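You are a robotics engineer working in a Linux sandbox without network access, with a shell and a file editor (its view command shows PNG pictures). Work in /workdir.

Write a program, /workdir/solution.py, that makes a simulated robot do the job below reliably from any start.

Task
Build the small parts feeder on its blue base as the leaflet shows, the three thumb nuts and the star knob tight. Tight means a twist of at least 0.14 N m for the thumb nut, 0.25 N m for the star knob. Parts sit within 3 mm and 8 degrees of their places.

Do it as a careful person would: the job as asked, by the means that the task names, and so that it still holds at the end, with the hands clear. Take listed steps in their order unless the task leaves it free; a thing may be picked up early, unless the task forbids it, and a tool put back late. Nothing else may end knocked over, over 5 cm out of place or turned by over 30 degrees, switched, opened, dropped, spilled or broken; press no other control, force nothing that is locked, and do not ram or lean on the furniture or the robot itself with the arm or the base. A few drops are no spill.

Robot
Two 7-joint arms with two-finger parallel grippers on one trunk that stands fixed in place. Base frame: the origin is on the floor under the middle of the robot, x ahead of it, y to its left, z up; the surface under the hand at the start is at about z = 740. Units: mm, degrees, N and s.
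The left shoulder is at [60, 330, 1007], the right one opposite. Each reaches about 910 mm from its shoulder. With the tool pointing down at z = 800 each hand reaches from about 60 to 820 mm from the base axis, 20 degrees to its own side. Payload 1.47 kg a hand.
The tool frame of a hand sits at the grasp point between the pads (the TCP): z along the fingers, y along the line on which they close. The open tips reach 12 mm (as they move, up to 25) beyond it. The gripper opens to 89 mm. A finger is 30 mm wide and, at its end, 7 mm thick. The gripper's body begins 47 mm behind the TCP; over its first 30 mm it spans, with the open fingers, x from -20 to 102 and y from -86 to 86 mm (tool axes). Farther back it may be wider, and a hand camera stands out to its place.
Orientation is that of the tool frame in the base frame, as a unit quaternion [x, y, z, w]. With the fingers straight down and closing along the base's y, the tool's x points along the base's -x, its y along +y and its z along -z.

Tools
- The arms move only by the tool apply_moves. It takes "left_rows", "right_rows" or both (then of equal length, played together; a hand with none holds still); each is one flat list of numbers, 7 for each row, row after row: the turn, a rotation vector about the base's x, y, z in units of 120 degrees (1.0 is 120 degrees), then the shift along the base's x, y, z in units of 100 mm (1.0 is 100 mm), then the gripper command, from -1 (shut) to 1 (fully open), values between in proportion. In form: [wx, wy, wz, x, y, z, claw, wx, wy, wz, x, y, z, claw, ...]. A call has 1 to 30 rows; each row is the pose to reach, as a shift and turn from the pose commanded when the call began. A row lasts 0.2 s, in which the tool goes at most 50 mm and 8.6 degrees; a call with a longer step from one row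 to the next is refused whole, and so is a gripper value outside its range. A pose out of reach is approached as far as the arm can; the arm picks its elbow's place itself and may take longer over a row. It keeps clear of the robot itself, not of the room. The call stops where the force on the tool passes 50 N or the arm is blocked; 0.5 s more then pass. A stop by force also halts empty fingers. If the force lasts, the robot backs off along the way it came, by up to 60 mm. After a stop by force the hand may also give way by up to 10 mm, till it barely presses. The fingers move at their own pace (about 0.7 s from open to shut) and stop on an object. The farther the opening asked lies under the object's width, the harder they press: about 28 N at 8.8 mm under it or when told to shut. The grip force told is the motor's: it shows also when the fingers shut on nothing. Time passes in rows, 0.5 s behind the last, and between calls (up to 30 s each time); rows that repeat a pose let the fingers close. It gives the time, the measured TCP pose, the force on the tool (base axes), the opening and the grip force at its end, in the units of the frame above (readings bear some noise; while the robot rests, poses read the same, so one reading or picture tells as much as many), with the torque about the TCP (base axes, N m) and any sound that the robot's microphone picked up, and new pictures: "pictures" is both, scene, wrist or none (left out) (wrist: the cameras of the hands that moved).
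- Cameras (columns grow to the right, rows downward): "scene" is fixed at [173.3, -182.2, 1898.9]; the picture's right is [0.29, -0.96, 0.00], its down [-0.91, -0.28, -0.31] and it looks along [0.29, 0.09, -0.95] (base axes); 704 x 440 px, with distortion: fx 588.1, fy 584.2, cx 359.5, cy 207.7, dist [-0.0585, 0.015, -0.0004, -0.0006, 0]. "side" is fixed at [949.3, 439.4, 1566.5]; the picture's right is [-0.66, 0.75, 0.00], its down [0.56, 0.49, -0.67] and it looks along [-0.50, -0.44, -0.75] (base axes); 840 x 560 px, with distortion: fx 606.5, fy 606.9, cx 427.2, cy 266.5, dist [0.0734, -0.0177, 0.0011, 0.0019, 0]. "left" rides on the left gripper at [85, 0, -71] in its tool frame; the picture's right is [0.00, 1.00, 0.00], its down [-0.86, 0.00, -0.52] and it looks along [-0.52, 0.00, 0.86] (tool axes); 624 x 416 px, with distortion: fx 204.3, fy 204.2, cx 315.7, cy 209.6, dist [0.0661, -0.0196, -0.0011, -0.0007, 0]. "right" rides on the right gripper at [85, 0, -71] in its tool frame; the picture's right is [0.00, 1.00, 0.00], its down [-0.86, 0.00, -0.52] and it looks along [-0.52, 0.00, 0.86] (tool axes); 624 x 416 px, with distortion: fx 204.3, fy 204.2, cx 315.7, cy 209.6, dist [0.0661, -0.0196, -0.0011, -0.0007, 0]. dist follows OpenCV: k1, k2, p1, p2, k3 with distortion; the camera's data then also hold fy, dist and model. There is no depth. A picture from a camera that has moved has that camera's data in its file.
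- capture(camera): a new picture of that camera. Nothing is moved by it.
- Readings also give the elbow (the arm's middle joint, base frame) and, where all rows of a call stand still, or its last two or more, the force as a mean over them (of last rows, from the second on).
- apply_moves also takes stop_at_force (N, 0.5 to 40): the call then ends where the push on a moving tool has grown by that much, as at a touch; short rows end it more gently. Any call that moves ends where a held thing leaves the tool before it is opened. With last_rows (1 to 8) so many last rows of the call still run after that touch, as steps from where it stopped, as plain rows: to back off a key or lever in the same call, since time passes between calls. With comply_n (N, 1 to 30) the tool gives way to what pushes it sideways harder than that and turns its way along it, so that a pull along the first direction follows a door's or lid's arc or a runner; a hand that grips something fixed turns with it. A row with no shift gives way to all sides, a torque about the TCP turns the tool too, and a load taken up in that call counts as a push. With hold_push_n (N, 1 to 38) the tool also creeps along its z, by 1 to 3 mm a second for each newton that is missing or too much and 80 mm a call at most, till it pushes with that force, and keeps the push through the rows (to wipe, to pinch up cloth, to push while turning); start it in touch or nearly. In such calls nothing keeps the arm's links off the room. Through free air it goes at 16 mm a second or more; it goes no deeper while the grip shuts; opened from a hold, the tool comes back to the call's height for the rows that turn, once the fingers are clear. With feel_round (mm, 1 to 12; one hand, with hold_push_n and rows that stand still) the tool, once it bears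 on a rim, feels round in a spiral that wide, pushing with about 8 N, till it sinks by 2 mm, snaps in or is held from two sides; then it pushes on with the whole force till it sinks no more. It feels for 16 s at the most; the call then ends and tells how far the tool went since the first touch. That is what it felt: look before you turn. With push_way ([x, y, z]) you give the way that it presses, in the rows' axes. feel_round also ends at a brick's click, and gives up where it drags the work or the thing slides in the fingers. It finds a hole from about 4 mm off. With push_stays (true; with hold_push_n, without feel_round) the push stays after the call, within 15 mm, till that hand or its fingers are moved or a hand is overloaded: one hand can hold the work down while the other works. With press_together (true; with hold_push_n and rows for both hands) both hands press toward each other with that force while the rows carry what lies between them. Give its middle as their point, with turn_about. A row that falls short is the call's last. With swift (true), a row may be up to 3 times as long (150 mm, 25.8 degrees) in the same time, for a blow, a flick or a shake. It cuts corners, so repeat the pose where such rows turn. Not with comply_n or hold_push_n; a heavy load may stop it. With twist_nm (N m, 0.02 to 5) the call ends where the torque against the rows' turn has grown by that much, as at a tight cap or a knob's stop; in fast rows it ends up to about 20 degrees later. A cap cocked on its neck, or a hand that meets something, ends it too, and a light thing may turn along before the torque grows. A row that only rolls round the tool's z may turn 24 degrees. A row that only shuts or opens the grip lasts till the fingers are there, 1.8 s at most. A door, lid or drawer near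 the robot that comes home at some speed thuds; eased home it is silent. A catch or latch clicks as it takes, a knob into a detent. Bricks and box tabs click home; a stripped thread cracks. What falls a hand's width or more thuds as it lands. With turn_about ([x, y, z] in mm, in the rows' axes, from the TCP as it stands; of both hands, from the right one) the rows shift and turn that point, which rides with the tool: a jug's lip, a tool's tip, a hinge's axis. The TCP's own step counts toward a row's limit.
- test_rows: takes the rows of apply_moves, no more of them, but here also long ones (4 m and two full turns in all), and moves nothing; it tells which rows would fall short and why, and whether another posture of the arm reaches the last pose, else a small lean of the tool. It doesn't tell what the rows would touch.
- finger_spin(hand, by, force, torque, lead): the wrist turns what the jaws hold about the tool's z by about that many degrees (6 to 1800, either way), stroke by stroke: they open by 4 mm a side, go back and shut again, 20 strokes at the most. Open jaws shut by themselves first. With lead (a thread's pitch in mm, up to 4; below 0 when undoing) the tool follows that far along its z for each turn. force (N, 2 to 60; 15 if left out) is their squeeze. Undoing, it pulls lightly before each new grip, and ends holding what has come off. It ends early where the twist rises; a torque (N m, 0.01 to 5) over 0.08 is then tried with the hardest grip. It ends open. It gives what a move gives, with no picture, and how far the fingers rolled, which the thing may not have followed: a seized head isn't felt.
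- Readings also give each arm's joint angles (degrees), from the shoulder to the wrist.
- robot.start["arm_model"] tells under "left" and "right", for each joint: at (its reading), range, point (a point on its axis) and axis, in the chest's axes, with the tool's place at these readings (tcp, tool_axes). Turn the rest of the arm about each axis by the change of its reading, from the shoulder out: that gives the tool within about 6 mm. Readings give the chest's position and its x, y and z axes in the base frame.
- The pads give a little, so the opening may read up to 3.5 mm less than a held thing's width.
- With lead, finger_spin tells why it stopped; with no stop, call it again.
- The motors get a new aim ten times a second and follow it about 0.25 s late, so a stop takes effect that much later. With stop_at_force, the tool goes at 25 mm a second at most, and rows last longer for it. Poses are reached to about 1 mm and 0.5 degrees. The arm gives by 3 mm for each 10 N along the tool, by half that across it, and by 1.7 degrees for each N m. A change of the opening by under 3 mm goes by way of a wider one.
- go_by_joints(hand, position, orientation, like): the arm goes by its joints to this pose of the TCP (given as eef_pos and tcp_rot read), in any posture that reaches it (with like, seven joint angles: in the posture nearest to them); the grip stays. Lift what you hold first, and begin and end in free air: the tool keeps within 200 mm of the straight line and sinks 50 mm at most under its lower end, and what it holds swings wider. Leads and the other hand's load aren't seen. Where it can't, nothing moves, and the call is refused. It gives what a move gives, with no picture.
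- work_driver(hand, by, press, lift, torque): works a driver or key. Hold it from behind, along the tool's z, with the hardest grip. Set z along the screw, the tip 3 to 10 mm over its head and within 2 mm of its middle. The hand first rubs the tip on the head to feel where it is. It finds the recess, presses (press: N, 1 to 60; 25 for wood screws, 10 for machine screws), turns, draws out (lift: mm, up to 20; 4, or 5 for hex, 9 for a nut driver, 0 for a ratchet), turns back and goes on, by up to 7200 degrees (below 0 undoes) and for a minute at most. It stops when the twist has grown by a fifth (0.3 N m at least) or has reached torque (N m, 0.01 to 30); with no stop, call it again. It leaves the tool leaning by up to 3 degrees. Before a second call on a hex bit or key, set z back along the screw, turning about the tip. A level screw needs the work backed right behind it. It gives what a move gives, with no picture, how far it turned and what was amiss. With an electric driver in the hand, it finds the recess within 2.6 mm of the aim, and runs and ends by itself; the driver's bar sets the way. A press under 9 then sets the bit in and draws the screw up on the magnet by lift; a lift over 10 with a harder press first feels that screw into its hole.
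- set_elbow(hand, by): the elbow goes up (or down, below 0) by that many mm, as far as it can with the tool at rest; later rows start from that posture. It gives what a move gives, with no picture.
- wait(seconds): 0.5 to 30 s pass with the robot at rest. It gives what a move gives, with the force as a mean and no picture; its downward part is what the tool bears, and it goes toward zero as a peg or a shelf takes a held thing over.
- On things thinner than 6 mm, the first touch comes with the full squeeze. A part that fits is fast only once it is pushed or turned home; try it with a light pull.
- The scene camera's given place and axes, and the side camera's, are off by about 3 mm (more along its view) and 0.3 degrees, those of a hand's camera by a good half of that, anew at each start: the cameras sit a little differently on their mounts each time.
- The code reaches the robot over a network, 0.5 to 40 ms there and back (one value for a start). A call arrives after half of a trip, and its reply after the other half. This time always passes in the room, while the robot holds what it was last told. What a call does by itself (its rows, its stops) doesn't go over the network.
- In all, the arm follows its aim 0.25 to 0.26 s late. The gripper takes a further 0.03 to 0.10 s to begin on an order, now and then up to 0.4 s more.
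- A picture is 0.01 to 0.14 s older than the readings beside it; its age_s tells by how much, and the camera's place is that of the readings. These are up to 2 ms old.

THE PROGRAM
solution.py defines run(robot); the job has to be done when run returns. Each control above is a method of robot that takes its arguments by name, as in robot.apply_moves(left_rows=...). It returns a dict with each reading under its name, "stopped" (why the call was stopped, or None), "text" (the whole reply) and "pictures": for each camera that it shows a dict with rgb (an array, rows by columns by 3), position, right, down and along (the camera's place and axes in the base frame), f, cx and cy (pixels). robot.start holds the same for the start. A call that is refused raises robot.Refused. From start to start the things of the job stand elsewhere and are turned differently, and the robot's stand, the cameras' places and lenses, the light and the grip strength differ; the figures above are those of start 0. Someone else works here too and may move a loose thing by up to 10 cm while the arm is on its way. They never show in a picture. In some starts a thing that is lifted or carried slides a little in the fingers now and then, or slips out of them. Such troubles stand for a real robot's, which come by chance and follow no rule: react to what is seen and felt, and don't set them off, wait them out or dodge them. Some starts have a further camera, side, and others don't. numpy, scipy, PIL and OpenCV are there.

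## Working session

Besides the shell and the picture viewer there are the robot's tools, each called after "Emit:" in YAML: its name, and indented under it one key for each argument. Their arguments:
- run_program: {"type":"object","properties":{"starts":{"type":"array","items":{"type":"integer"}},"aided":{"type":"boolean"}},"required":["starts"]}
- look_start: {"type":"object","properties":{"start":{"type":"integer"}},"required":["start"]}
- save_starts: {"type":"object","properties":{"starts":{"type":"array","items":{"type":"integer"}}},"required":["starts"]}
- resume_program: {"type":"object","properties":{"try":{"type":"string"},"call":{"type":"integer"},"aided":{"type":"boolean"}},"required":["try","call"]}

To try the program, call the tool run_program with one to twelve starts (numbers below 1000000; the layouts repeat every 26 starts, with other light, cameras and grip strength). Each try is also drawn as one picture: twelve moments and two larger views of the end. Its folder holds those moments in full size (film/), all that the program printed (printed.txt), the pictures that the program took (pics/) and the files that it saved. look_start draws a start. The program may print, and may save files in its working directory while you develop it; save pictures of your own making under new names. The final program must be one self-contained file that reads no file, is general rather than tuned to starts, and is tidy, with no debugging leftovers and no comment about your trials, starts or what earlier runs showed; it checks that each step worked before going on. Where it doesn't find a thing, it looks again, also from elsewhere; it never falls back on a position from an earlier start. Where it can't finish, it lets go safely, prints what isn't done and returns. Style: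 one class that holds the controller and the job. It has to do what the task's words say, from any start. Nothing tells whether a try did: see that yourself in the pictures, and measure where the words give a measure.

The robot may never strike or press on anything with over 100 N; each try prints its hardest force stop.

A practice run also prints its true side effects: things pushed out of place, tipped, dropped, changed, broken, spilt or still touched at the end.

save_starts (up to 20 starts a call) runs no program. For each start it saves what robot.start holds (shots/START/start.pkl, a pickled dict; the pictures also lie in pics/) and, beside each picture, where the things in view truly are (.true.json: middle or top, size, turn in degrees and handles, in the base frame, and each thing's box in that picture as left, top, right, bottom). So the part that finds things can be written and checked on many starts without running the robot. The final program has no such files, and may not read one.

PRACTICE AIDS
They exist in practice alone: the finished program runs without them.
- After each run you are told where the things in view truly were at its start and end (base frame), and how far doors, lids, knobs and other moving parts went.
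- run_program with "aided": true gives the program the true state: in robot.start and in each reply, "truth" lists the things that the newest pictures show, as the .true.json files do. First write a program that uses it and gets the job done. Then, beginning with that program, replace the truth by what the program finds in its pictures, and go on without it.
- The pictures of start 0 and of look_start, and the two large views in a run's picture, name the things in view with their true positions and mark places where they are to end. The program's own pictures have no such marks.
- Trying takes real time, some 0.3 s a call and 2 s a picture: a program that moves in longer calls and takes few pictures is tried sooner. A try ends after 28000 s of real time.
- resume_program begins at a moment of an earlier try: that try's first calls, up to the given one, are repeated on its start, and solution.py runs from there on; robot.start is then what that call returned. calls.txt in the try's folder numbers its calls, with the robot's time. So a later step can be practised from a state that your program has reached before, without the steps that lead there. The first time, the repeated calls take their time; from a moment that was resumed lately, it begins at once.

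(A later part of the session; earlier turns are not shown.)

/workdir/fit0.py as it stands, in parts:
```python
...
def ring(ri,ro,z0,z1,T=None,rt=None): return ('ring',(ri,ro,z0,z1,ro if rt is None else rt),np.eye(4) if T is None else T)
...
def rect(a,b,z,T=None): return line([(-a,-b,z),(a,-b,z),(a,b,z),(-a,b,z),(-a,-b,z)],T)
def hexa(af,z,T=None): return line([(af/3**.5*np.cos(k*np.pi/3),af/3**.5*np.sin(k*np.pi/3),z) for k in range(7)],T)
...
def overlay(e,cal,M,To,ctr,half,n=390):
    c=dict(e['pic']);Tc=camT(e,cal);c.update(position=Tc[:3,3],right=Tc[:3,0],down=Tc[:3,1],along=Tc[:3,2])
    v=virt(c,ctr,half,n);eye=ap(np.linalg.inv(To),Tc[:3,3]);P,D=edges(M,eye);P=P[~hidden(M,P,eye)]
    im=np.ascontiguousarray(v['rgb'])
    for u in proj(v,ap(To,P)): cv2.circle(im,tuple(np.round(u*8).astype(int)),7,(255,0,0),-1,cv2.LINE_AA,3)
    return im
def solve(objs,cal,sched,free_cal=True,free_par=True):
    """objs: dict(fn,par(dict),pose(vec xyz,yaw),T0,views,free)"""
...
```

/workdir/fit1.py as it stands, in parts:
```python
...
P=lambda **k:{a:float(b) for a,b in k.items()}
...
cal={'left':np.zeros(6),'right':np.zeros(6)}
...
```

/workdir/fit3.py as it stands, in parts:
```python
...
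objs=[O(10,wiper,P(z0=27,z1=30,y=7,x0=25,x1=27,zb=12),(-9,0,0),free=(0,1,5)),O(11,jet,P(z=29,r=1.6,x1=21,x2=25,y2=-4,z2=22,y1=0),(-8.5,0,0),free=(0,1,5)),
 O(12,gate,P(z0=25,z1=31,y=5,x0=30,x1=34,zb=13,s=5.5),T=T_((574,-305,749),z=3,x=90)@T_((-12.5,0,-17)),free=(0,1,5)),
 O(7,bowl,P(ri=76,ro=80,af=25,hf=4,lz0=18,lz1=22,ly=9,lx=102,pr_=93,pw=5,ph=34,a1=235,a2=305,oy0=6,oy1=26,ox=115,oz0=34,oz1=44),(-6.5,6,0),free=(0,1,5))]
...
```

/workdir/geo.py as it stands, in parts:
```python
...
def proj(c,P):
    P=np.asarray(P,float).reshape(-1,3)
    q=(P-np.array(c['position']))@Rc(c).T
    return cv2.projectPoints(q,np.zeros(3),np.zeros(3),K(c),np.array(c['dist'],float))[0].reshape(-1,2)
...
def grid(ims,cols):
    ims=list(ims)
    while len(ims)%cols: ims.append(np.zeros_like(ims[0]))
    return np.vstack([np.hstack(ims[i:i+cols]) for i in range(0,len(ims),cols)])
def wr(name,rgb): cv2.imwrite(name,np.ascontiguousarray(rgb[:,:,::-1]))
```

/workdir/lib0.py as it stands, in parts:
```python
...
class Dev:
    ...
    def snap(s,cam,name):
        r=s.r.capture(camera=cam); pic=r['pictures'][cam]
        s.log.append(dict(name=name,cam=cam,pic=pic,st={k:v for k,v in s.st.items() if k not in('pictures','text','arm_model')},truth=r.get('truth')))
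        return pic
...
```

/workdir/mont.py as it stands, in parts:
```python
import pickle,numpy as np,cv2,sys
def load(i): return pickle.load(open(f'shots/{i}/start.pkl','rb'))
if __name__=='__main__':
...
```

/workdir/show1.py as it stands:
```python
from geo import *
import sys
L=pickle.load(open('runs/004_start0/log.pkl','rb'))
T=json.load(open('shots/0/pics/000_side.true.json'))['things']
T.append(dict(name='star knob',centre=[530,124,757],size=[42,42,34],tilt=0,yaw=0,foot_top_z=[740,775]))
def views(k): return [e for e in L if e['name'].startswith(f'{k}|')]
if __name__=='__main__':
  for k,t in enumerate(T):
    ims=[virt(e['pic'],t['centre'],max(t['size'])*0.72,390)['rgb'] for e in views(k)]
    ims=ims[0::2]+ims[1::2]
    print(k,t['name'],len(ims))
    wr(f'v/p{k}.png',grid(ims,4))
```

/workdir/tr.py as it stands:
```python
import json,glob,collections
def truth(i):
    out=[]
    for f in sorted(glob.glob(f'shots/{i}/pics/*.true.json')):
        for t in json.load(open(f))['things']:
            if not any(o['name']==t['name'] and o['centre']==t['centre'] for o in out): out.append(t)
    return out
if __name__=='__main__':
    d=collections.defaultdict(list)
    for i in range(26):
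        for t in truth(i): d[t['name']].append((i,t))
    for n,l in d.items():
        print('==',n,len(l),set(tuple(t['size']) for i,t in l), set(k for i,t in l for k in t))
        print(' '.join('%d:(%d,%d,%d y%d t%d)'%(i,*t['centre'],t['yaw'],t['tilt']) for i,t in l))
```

View /workdir/v/a.png

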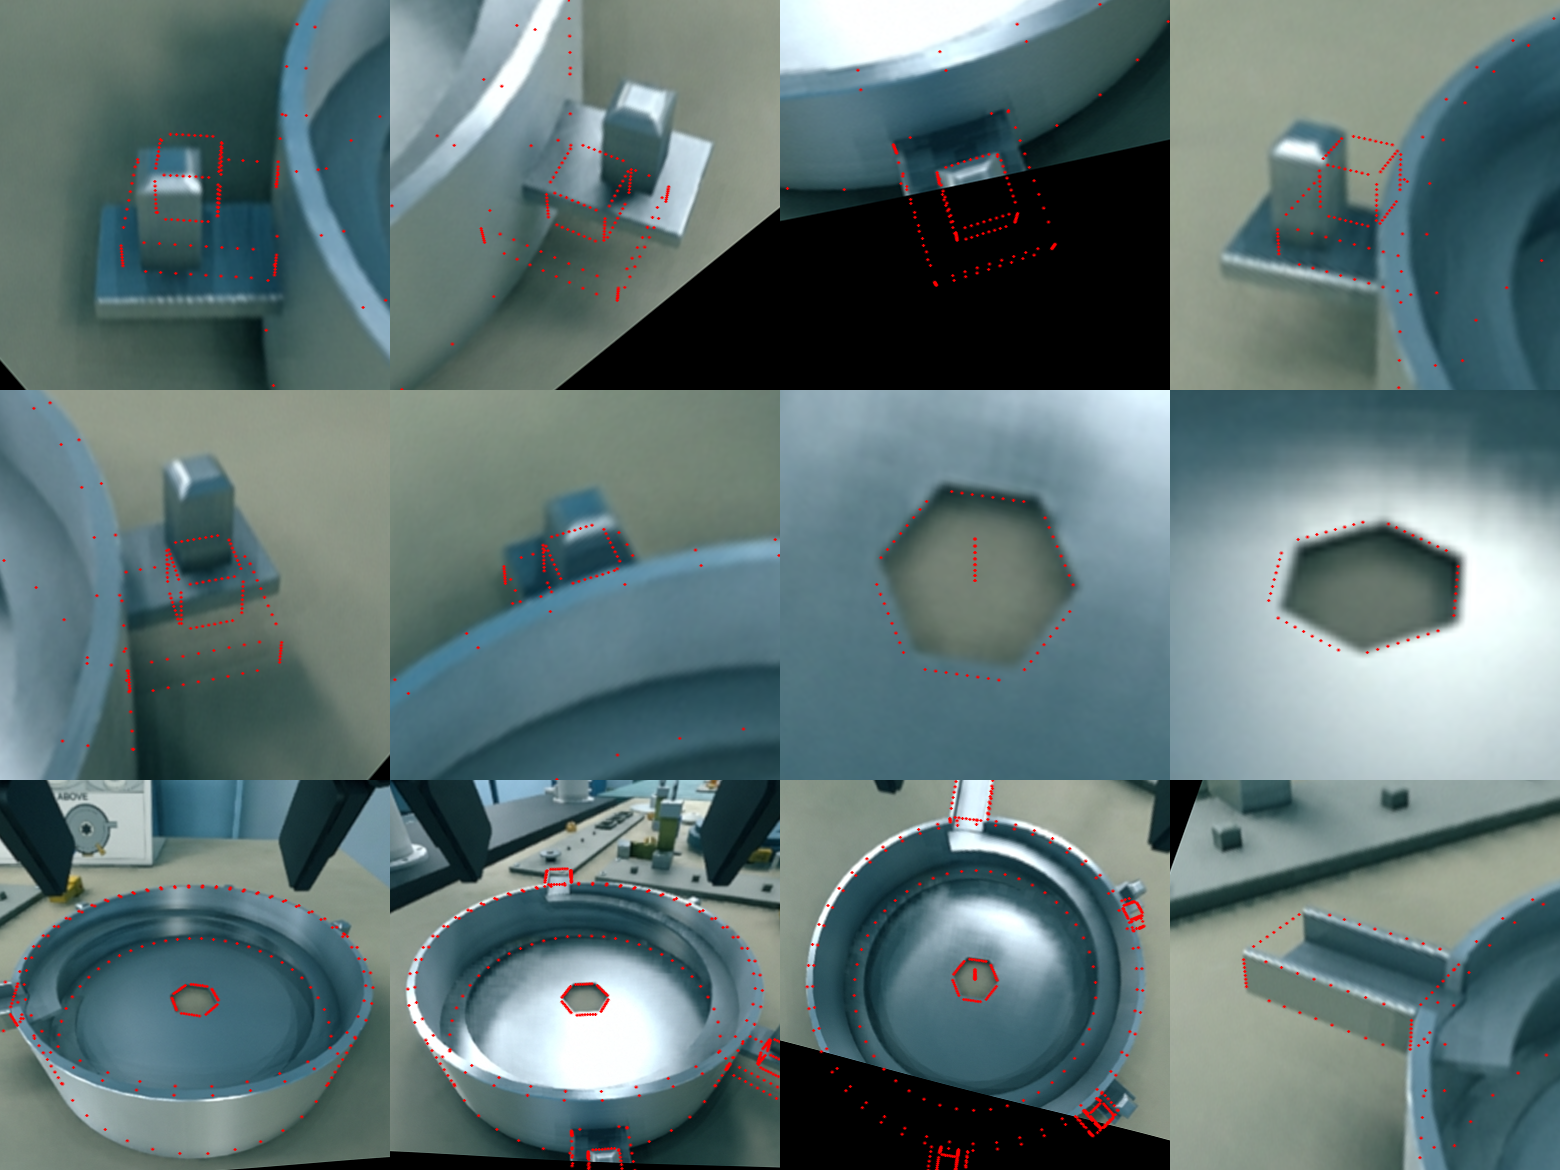

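```bash
cd /workdir; cat > fit6.py <<'E'
from fit3 import *
c0,R=pickle.load(open('fit5.pkl','rb'));cal.update(c0)
def bowl(ri,ro,af,hf,lz0,lz1,ly,lx,pr_,pw,ph,a0,a1,a2,oy0,oy1,ox,oz0,oz1,tw,th):
    M=[ring(ri,ro,0,44),hexa(af,hf,T_(z=30)),box(80,ox,oy0,oy1,oz0,oz1)]
    for a in (a0,a1,a2): M+=[box(79,lx,-ly,ly,lz0,lz1,T_(z=a)),box(pr_-pw,pr_+pw,-pw,pw,lz1,ph,T_(z=a)),rect(tw,tw,th,T_(z=a)@T_((pr_,0,0)))]
    return M
b=objs[3];b['T']=R[-1][0]@T_((1.7,0,0));b['fn']=bowl
b['par']=P(ri=76,ro=80,af=25,hf=4,lz0=19,lz1=22,ly=10,lx=104,pr_=94,pw=4.5,ph=36,a0=180,a1=235,a2=305,oy0=5,oy1=25,ox=113,oz0=35,oz1=43.5,tw=3,th=38)
print(solve([b],cal,[3,3,2,2,2,1.5,1.5,1,1],False))
o=b;print(o['T'][:3,3].round(1),np.degrees(np.arctan2(o['T'][1,0],o['T'][0,0])).round(1),{k:round(float(v),1) for k,v in o['par'].items()})
M=bowl(**b['par'])
def vw(i,p,half=28): return overlay(b['views'][i],cal,M,b['T'],ap(b['T'],np.array(p,float)),half,300)
L=lambda a:(92*np.cos(np.radians(a)),92*np.sin(np.radians(a)),26)
wr('v/a.png',grid([vw(5,L(235)),vw(5,L(305)),vw(7,L(305)),vw(3,L(235)),vw(4,L(180)),vw(2,(0,0,3)),vw(5,(0,0,3)),vw(3,(0,0,22),110),vw(2,(0,0,22),110),vw(1,(95,15,40),35)],5))
import show1
ims=[]
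for cam in ('scene','side'):
    e=[e for e in show1.L if e['name']==cam][0]
    g=np.mgrid[950:180:-1,650:-700:-1];P=np.c_[g[0].ravel(),g[1].ravel(),np.full(g[0].size,748)]
    uv=proj(e['pic'],P).reshape(*g[0].shape,2).astype(np.float32)
    im=cv2.remap(e['pic']['rgb'],uv[...,0],uv[...,1],cv2.INTER_CUBIC)
    im[(g[0]%50==0)&(g[1]%5==0)|(g[1]%50==0)&(g[0]%5==0)]=(255,0,0);im[(g[0]==500)|(g[1]==0)]=(255,255,0);ims.append(im)
wr('v/b.png',ims[0])
E
python3 fit6.py
```

```text
0.37499999921368465
[ 429.3 -469.1  740. ] 115.6 {'ri': 78.3, 'ro': 81.5, 'af': 25.0, 'hf': 3.7, 'lz0': 19.4, 'lz1': 21.8, 'ly': 9.2, 'lx': 104.0, 'pr_': 94.4, 'pw': 4.9, 'ph': 33.9, 'a0': 180.5, 'a1': 235.5, 'a2': 305.4, 'oy0': 6.0, 'oy1': 25.8, 'ox': 113.0, 'oz0': 35.1, 'oz1': 43.5, 'tw': 2.6, 'th': 38.5}
```

View /workdir/v/a.png

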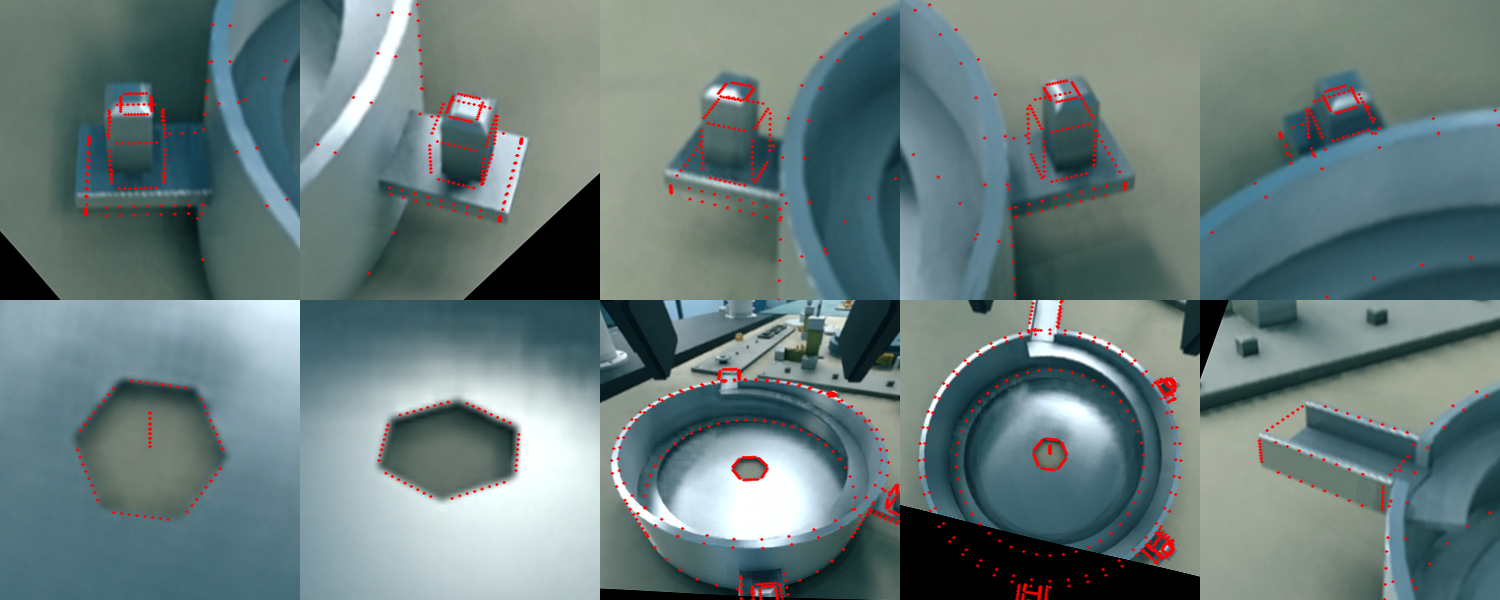

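View /workdir/v/b.png

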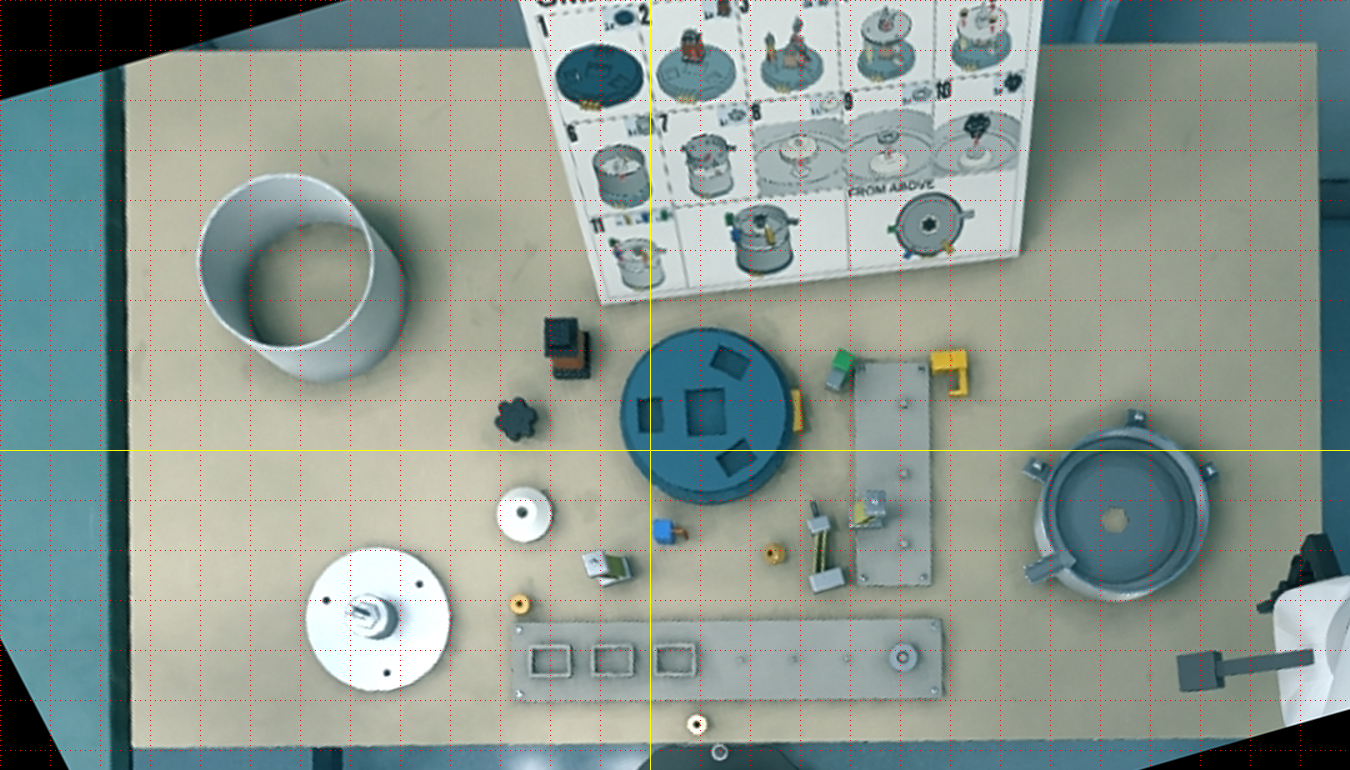

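```bash
cd /workdir
mkdir -p src; cat > src/a_geometry.py <<'E'
"""Builds the small parts feeder with two arms.

Every part is a small solid model whose pose is found by matching its edges and colours in
several pictures. Grasps and paths are checked against those models, parts that lie wrongly
are turned over from hand to hand, and every step is looked at before the next one begins.
Units are mm, degrees and N; poses are 4 x 4 matrices in the base frame.
"""
import itertools
from types import SimpleNamespace as Record

import cv2
import numpy as np
from scipy.spatial.transform import Rotation

# ---------------------------------------------------------------- poses and solids


def turn(axis, degrees):
    """Rotation matrices about x, y or z (0, 1, 2) for one angle or many."""
    angle = np.radians(degrees)
    i, j = (axis + 1) % 3, (axis + 2) % 3
    matrix = np.zeros(np.shape(angle) + (3, 3))
    matrix[..., axis, axis] = 1
    matrix[..., i, i] = matrix[..., j, j] = np.cos(angle)
    matrix[..., j, i] = np.sin(angle)
    matrix[..., i, j] = -np.sin(angle)
    return matrix


def frame(rotation, position):
    result = np.eye(4)
    result[:3, :3], result[:3, 3] = rotation, position
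    return result


def pose(x=0, y=0, z=0, yaw=0, pitch=0, roll=0):
    return frame(turn(2, yaw) @ turn(1, pitch) @ turn(0, roll), (x, y, z))


def inverse(a):
    return frame(a[:3, :3].T, -a[:3, 3] @ a[:3, :3])


def apply(a, points):
    return np.asarray(points, float) @ a[:3, :3].T + a[:3, 3]


def shifted(a, shift):
    return frame(a[:3, :3], a[:3, 3] + shift)


def raised(a, height):
    return shifted(a, (0, 0, height))


def twist(vector):
    """The pose given by a shift (mm) and a rotation vector (degrees)."""
    return frame(cv2.Rodrigues(np.radians(np.asarray(vector[3:], float)))[0], vector[:3])


def difference(a, b):
    """The shift and the rotation vector, in base axes, that take pose b to pose a."""
    spin = Rotation.from_matrix(a[:3, :3] @ b[:3, :3].T).as_rotvec(degrees=True)
    return np.r_[a[:3, 3] - b[:3, 3], spin]


def norm(vectors):
    return np.linalg.norm(vectors, axis=-1)


def unit(vectors):
    return vectors / (norm(vectors)[..., None] + 1e-12)


def wrap(degrees):
    return (degrees + 180) % 360 - 180


def bearing(vector):
    return np.degrees(np.arctan2(vector[1], vector[0]))


def angle_between(a, b):
    return np.degrees(np.arccos(np.clip((unit(a) * unit(b)).sum(-1), -1, 1)))


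def lean(a):
    """How far the pose's z is from pointing up."""
    return np.degrees(np.arccos(np.clip(a[2, 2], -1, 1)))


def swing(a, b):
    """The shortest rotation that takes direction a to direction b."""
    return Rotation.align_vectors([b], [a])[0].as_matrix()


def solid(kind, size, material, place, drawn):
    return Record(kind=kind, size=np.array(size, float), material=material, place=place,
                  back=inverse(place), drawn=drawn)


def box(x, y, z, material, place=pose(), drawn=True):
    """A box with the given spans; a single number stands for a span about zero."""
    spans = np.array([(-s, s) if np.isscalar(s) else sorted(s) for s in (x, y, z)], float)
    return solid("box", np.diff(spans)[:, 0] / 2, material, place @ pose(*spans.mean(1)), drawn)


def ring(inner, outer, z, material, place=pose(), top=None, drawn=True):
    """A tube about z, or a cone if its outer radius at the top differs."""
    size = (inner, outer, (z[1] - z[0]) / 2, top or outer)
    return solid("ring", size, material, place @ pose(z=np.mean(z)), drawn)


def rectangle(x, y, z, place=pose()):
    return apply(place, [(-x, -y, z), (x, -y, z), (x, y, z), (-x, y, z), (-x, -y, z)])


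def polygon(radius, z, corners=0, place=pose()):
    """A closed line round z: a regular polygon, or a circle if no corner count is given."""
    angle = np.linspace(0, 2 * np.pi, (corners or int(12 + radius)) + 1)
    return apply(place, np.c_[radius * np.sin(angle), radius * np.cos(angle), z + 0 * angle])


def distance(solids, points):
    """Signed distance from each point to the nearest of the solids."""
    nearest = np.full(len(points), np.inf)
    for s in solids:
        p = apply(s.back, points)
        if s.kind == "box":
            over = np.abs(p) - s.size
        else:
            inner, outer, half, top = s.size
            r = np.hypot(p[:, 0], p[:, 1])
            wall = r - outer - (top - outer) * np.clip(p[:, 2] / half / 2 + 0.5, 0, 1)
            over = np.c_[np.maximum(wall, inner - r) if inner else wall, np.abs(p[:, 2]) - half]
        nearest = np.minimum(nearest, norm(np.maximum(over, 0)) + np.minimum(over.max(1), 0))
    return nearest


def hidden(solids, points, eye, shrink=0.25):
    """Which points the solids hide from the eye."""
    result = np.zeros(len(points), bool)
    for s in solids:
        p = apply(s.back, points)
        way = apply(s.back, eye) - p
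        way[np.abs(way) < 1e-9] = 1e-9
        if s.kind == "box":
            middle, half = -p / way, (s.size - shrink) / np.abs(way)
            result |= np.maximum((middle - half).max(1), 0) < np.minimum((middle + half).min(1), 1)
        else:
            inner, outer, half, top = s.size
            middle, half = -p[:, 2] / way[:, 2], (half - shrink) / np.abs(way[:, 2])
            enter, leave = np.maximum(middle - half, 0), np.minimum(middle + half, 1)
            p, way = p[:, :2], way[:, :2]
            closest = np.clip(-(p * way).sum(1) / (way * way).sum(1), enter, leave)
            near, first, last = (norm(p + way * t[:, None]) for t in (closest, enter, leave))
            result |= ((enter < leave) & (near < min(outer, top) - shrink)
                       & (np.maximum(first, last) > inner + shrink * (inner > 0)))
    return result


def outline(s):
    """The edges of a solid as lines of points."""
    if s.kind == "ring":
        inner, outer, half, top = s.size
        circles = [(outer, -half), (top, half)] + [(inner, -half), (inner, half)] * int(inner > 0)
        return [polygon(r, z, place=s.place) for r, z in circles]
    x, y, z = s.size
    uprights = [apply(s.place, [(i, j, -z), (i, j, z)]) for i in (-x, x) for j in (-y, y)]
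    return [rectangle(x, y, -z, s.place), rectangle(x, y, z, s.place)] + uprights


def middles(low, high, step):
    """Evenly spread values between two bounds, about a step apart, and their true spacing."""
    count = max(1, round((high - low) / step))
    return low + (np.arange(count) + 0.5) * (high - low) / count, (high - low) / count


def skin(s, step):
    """Rows of point, outward normal and area that cover a solid's surface."""
    rows = []
    if s.kind == "box":
        for k, side in itertools.product(range(3), (-1, 1)):
            i, j = (k + 1) % 3, (k + 2) % 3
            (us, du), (vs, dv) = (middles(-s.size[n], s.size[n], step) for n in (i, j))
            face = np.zeros((len(us) * len(vs), 7))
            face[:, [i, j]] = list(itertools.product(us, vs))
            face[:, k], face[:, 3 + k], face[:, 6] = side * s.size[k], side, du * dv
            rows.append(face)
    else:
        inner, outer, half, top = s.size
        profile = np.array([(inner, -half), (outer, -half), (top, half), (inner, half), (inner, -half)])
        for a, b in zip(profile[:4 if inner else 3], profile[1:]):
            along = unit(b - a)
            lengths, width = middles(0, norm(b - a), step)
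            for r, z in a + lengths[:, None] * along:
                angle, arc = middles(0, 2 * np.pi, min(step / r, 1))
                c, n, one = np.cos(angle), np.sin(angle), np.ones(len(angle))
                rows.append(np.c_[r * c, r * n, z * one, along[1] * c, along[1] * n,
                                  -along[0] * one, r * arc * width * one])
    rows = np.vstack(rows)
    return np.c_[apply(s.place, rows[:, :3]), rows[:, 3:6] @ s.place[:3, :3].T, rows[:, 6]]


def shape(solids, lines=(), step=2.5, period=360):
    """A model: its solids, points on its edges and on its surface, and its symmetry about z."""
    edges = []
    for line in [*lines, *(line for s in solids if s.drawn for line in outline(s))]:
        for a, b in zip(line[:-1], line[1:]):
            lengths, length = middles(0, norm(b - a), step)
            edges += [(*(a + unit(b - a) * t), *unit(b - a), length) for t in lengths]
    edges = np.array(edges)
    skins = [skin(s, step * 1.3) for s in solids]
    material = np.concatenate([[s.material] * len(rows) for s, rows in zip(solids, skins)])
    surface = np.vstack(skins)
    outside = distance(solids, surface[:, :3] + 0.3 * surface[:, 3:6]) > 0
    edges = edges[distance(solids, edges[:, :3]) > -0.3]
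    corners = np.vstack([line for s in solids for line in outline(s)])
    centre = (corners.min(0) + corners.max(0)) / 2
    return Record(solids=solids, edges=edges, surface=surface[outside], material=material[outside],
                  cloud=np.vstack([surface[outside, :3], edges[:, :3], corners]), corners=corners,
                  centre=centre, radius=norm(corners - centre).max(), step=step, period=period)


# ---------------------------------------------------------------- the parts

THIRDS = [pose(yaw=a) for a in (0, 120, 240)]
POCKETS = [third @ pose(y=54.3) for third in THIRDS]
STUD = pose(x=6.3)
PINS = {"track wiper": 180, "air jet": 235, "light gate": 305}
PIN_RADIUS = 94.5
LUGS = [pose(yaw=a) @ pose(x=PIN_RADIUS) for a in PINS.values()]
LEAVES = pose(x=-2.5, z=35, pitch=19.6)
SHAPES = {
    "feeder base": shape(
        [ring(0, 86.4, (8, 22.3), "teal"), ring(0, 78.2, (22.3, 34), "teal"),
         box(20, (-93, -85), (8, 21.6), "yellow"), ring(0, 70, (0, 8), "black", drawn=False)],
        [rectangle(24, 20, 34)] + [rectangle(17.8, 12.8, 34, p) for p in POCKETS], step=5),
    "magnet coil": shape(
        [box(22, 18, (0, 11.8), "black"), box(17.2, 13.5, (11.8, 51.4), "copper"),
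         box(19.2, 16, (51.4, 53), "black"), box(13.3, 10, (53, 66), "black")], step=3.5, period=180),
    "spring pack": shape(
        [box(16.5, 11, (0, 17), "steel"), box((-3.5, 16.2), 11, (56.3, 70.3), "steel"),
         ring(0, 2.8, (70.3, 89), "steel", STUD), box((2, 3.6), 10.2, 25, "olive", LEAVES),
         box((-3.6, -2), 10.2, 25, "olive", LEAVES)], step=3.5),
    "drive plate": shape(
        [ring(0, 71.8, (0, 6.4), "steel"), ring(0, 20.2, (6.4, 32), "steel"),
         ring(0, 12, (32, 36.5), "steel", drawn=False), ring(0, 4.7, (36.5, 75), "steel")],
        [polygon(14, 36.5, 6)] + [polygon(3.3, 6.4, place=p @ STUD) for p in POCKETS], step=5, period=120),
    "thumb nut": shape(
        [ring(3.1, 9.4, (3.3, 14.7), "brass"), ring(3.1, 5.7, (0, 3.3), "brass")], step=1.8, period=0),
    "drive cover": shape([ring(79.2, 82.2, (0, 87.8), "pale")], step=6, period=0),
    "feeder bowl": shape(
        [ring(78.2, 81.7, (0, 44), "steel", drawn=False), ring(13.5, 78.2, (0, 3.7), "steel", drawn=False),
         box((79, 113), (6, 25.8), (35.1, 43.5), "steel")]
        + [box((-14, 9.5), 9.2, (19.4, 22), "steel", lug) for lug in LUGS]
        + [box(4.6, 4.6, (22, 36.5), "steel", lug) for lug in LUGS]
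        + [box((66, 78), 14, (0, 4 + (a - 50) / 11), "steel", pose(yaw=a), drawn=False) for a in range(60, 380, 20)],
        [polygon(78.2, 44), polygon(81.7, 44), polygon(81.7, 0), polygon(14.4, 3.7, 6)], step=5),
    "centre cone": shape(
        [ring(0, 27.1, (0, 9.5), "white"), ring(5.4, 27.1, (9.5, 18), "white", top=14.5)], step=3, period=0),
    "clamp washer": shape([ring(5.7, 13.9, (0, 3), "steel")], step=2, period=0),
    "star knob": shape(
        [ring(0, 9.6, (0, 17.3), "black"), ring(0, 15.5, (17.3, 29), "black", drawn=False)]
        + [ring(0, 6.8, (17.3, 29), "black", pose(yaw=a) @ pose(x=14)) for a in range(0, 360, 60)], period=60),
    "track wiper": shape(
        [box(9, 9, (0, 34), "green"), box((9, 27), 7, (26.3, 29), "steel"),
         box((25.4, 27), 7, (10, 26.3), "steel")], [rectangle(5.2, 5.2, 0)]),
    "air jet": shape(
        [box(9, 9, (0, 34), "blue"), ring(0, 1.5, (0, 14.5), "copper", pose(9, 0, 28.1, pitch=90)),
         ring(0, 1.5, (0, 8.5), "copper", pose(23, -0.4, 28.1, yaw=-75, pitch=137))], [rectangle(5.2, 5.2, 0)]),
    "light gate": shape(
        [box(9, 9, (0, 34), "yellow"), box((9, 34.2), 4.4, (26.2, 33), "yellow"),
         box((30.6, 34.2), 4.4, (15.3, 26.2), "yellow")], [rectangle(5.2, 5.2, 0)]),
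    "long holder": shape(
        [box(40, 215, (0, 8), "grey"), ring(0, 8, (8, 16), "grey", pose(y=-175), drawn=False)]
        + [box(16, 21.5, (8, 13), "grey", pose(y=y)) for y in (52, 114, 177)]
        + [ring(0, 2.5, (8, 13), "grey", pose(y=y), drawn=False) for y in (-14, -67, -119)], step=7),
    "short holder": shape(
        [box(111, 37, (0, 8), "grey")]
        + [box(4.5, 4.5, (8, 15), "grey", pose(x=x), drawn=False) for x in (-70, 0, 70)], step=7, period=180),
    "leaflet": shape([box((0, 3), 210, (0, 297), "paper", pose(z=2, pitch=30))], step=14),
}
E
python3 -c "
import time;t=time.time()
exec(open('src/a_geometry.py').read());print(time.time()-t)
for k,s in SHAPES.items(): print(k,len(s.edges),len(s.surface),len(s.cloud),s.centre.round(1),s.radius.round())
"
python3 - <<'E'
from geo import *
import json
from tr import truth
# holders relative to the washer, all starts
ims=[]
for i in range(26):
    s=pickle.load(open(f'shots/{i}/start.pkl','rb'))['pictures'];w=[t for t in truth(i) if t['name']=='clamp washer'][0]['centre']
    g=np.mgrid[480:-100:-2.6,480:-200:-2.6];P=np.c_[g[0].ravel()+w[0],g[1].ravel()+w[1],np.full(g[0].size,745)]
    uv=proj(s['scene'],P).reshape(*g[0].shape,2).astype(np.float32)
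    im=cv2.remap(s['scene']['rgb'],uv[...,0],uv[...,1],cv2.INTER_CUBIC);cv2.putText(im,str(i),(2,14),0,.5,(255,0,0),1);ims.append(im)
wr('v/a.png',grid(ims,6))
E
```

```text
1.3583242893218994
feeder base 530 1469 2563 [ 0.  -3.3 17. ] 92.0
magnet coil 376 628 1076 [ 0.  0. 33.] 44.0
spring pack 268 472 842 [ 0.   0.  44.5] 49.0
drive plate 325 965 1608 [ 0.   0.  37.5] 81.0
thumb nut 178 289 611 [0.  0.1 7.4] 12.0
drive cover 370 1560 2304 [ 0.   0.  43.9] 93.0
feeder bowl 512 2342 3872 [ 4.5 -4.4 22. ] 115.0
centre cone 177 434 794 [0. 0. 9.] 29.0
clamp washer 134 190 412 [0.  0.1 1.5] 14.0
star knob 258 599 1185 [ 0.   0.  14.5] 25.0
track wiper 240 422 716 [ 9.  0. 17.] 26.0
air jet 172 364 610 [ 8.5  0.  17. ] 26.0
light gate 232 418 704 [12.6  0.  17. ] 29.0
long holder 436 1075 1715 [0. 0. 8.] 219.0
short holder 176 463 711 [0.  0.  7.5] 117.0
leaflet 208 814 1040 [ 75.5   0.  129.9] 257.0
```

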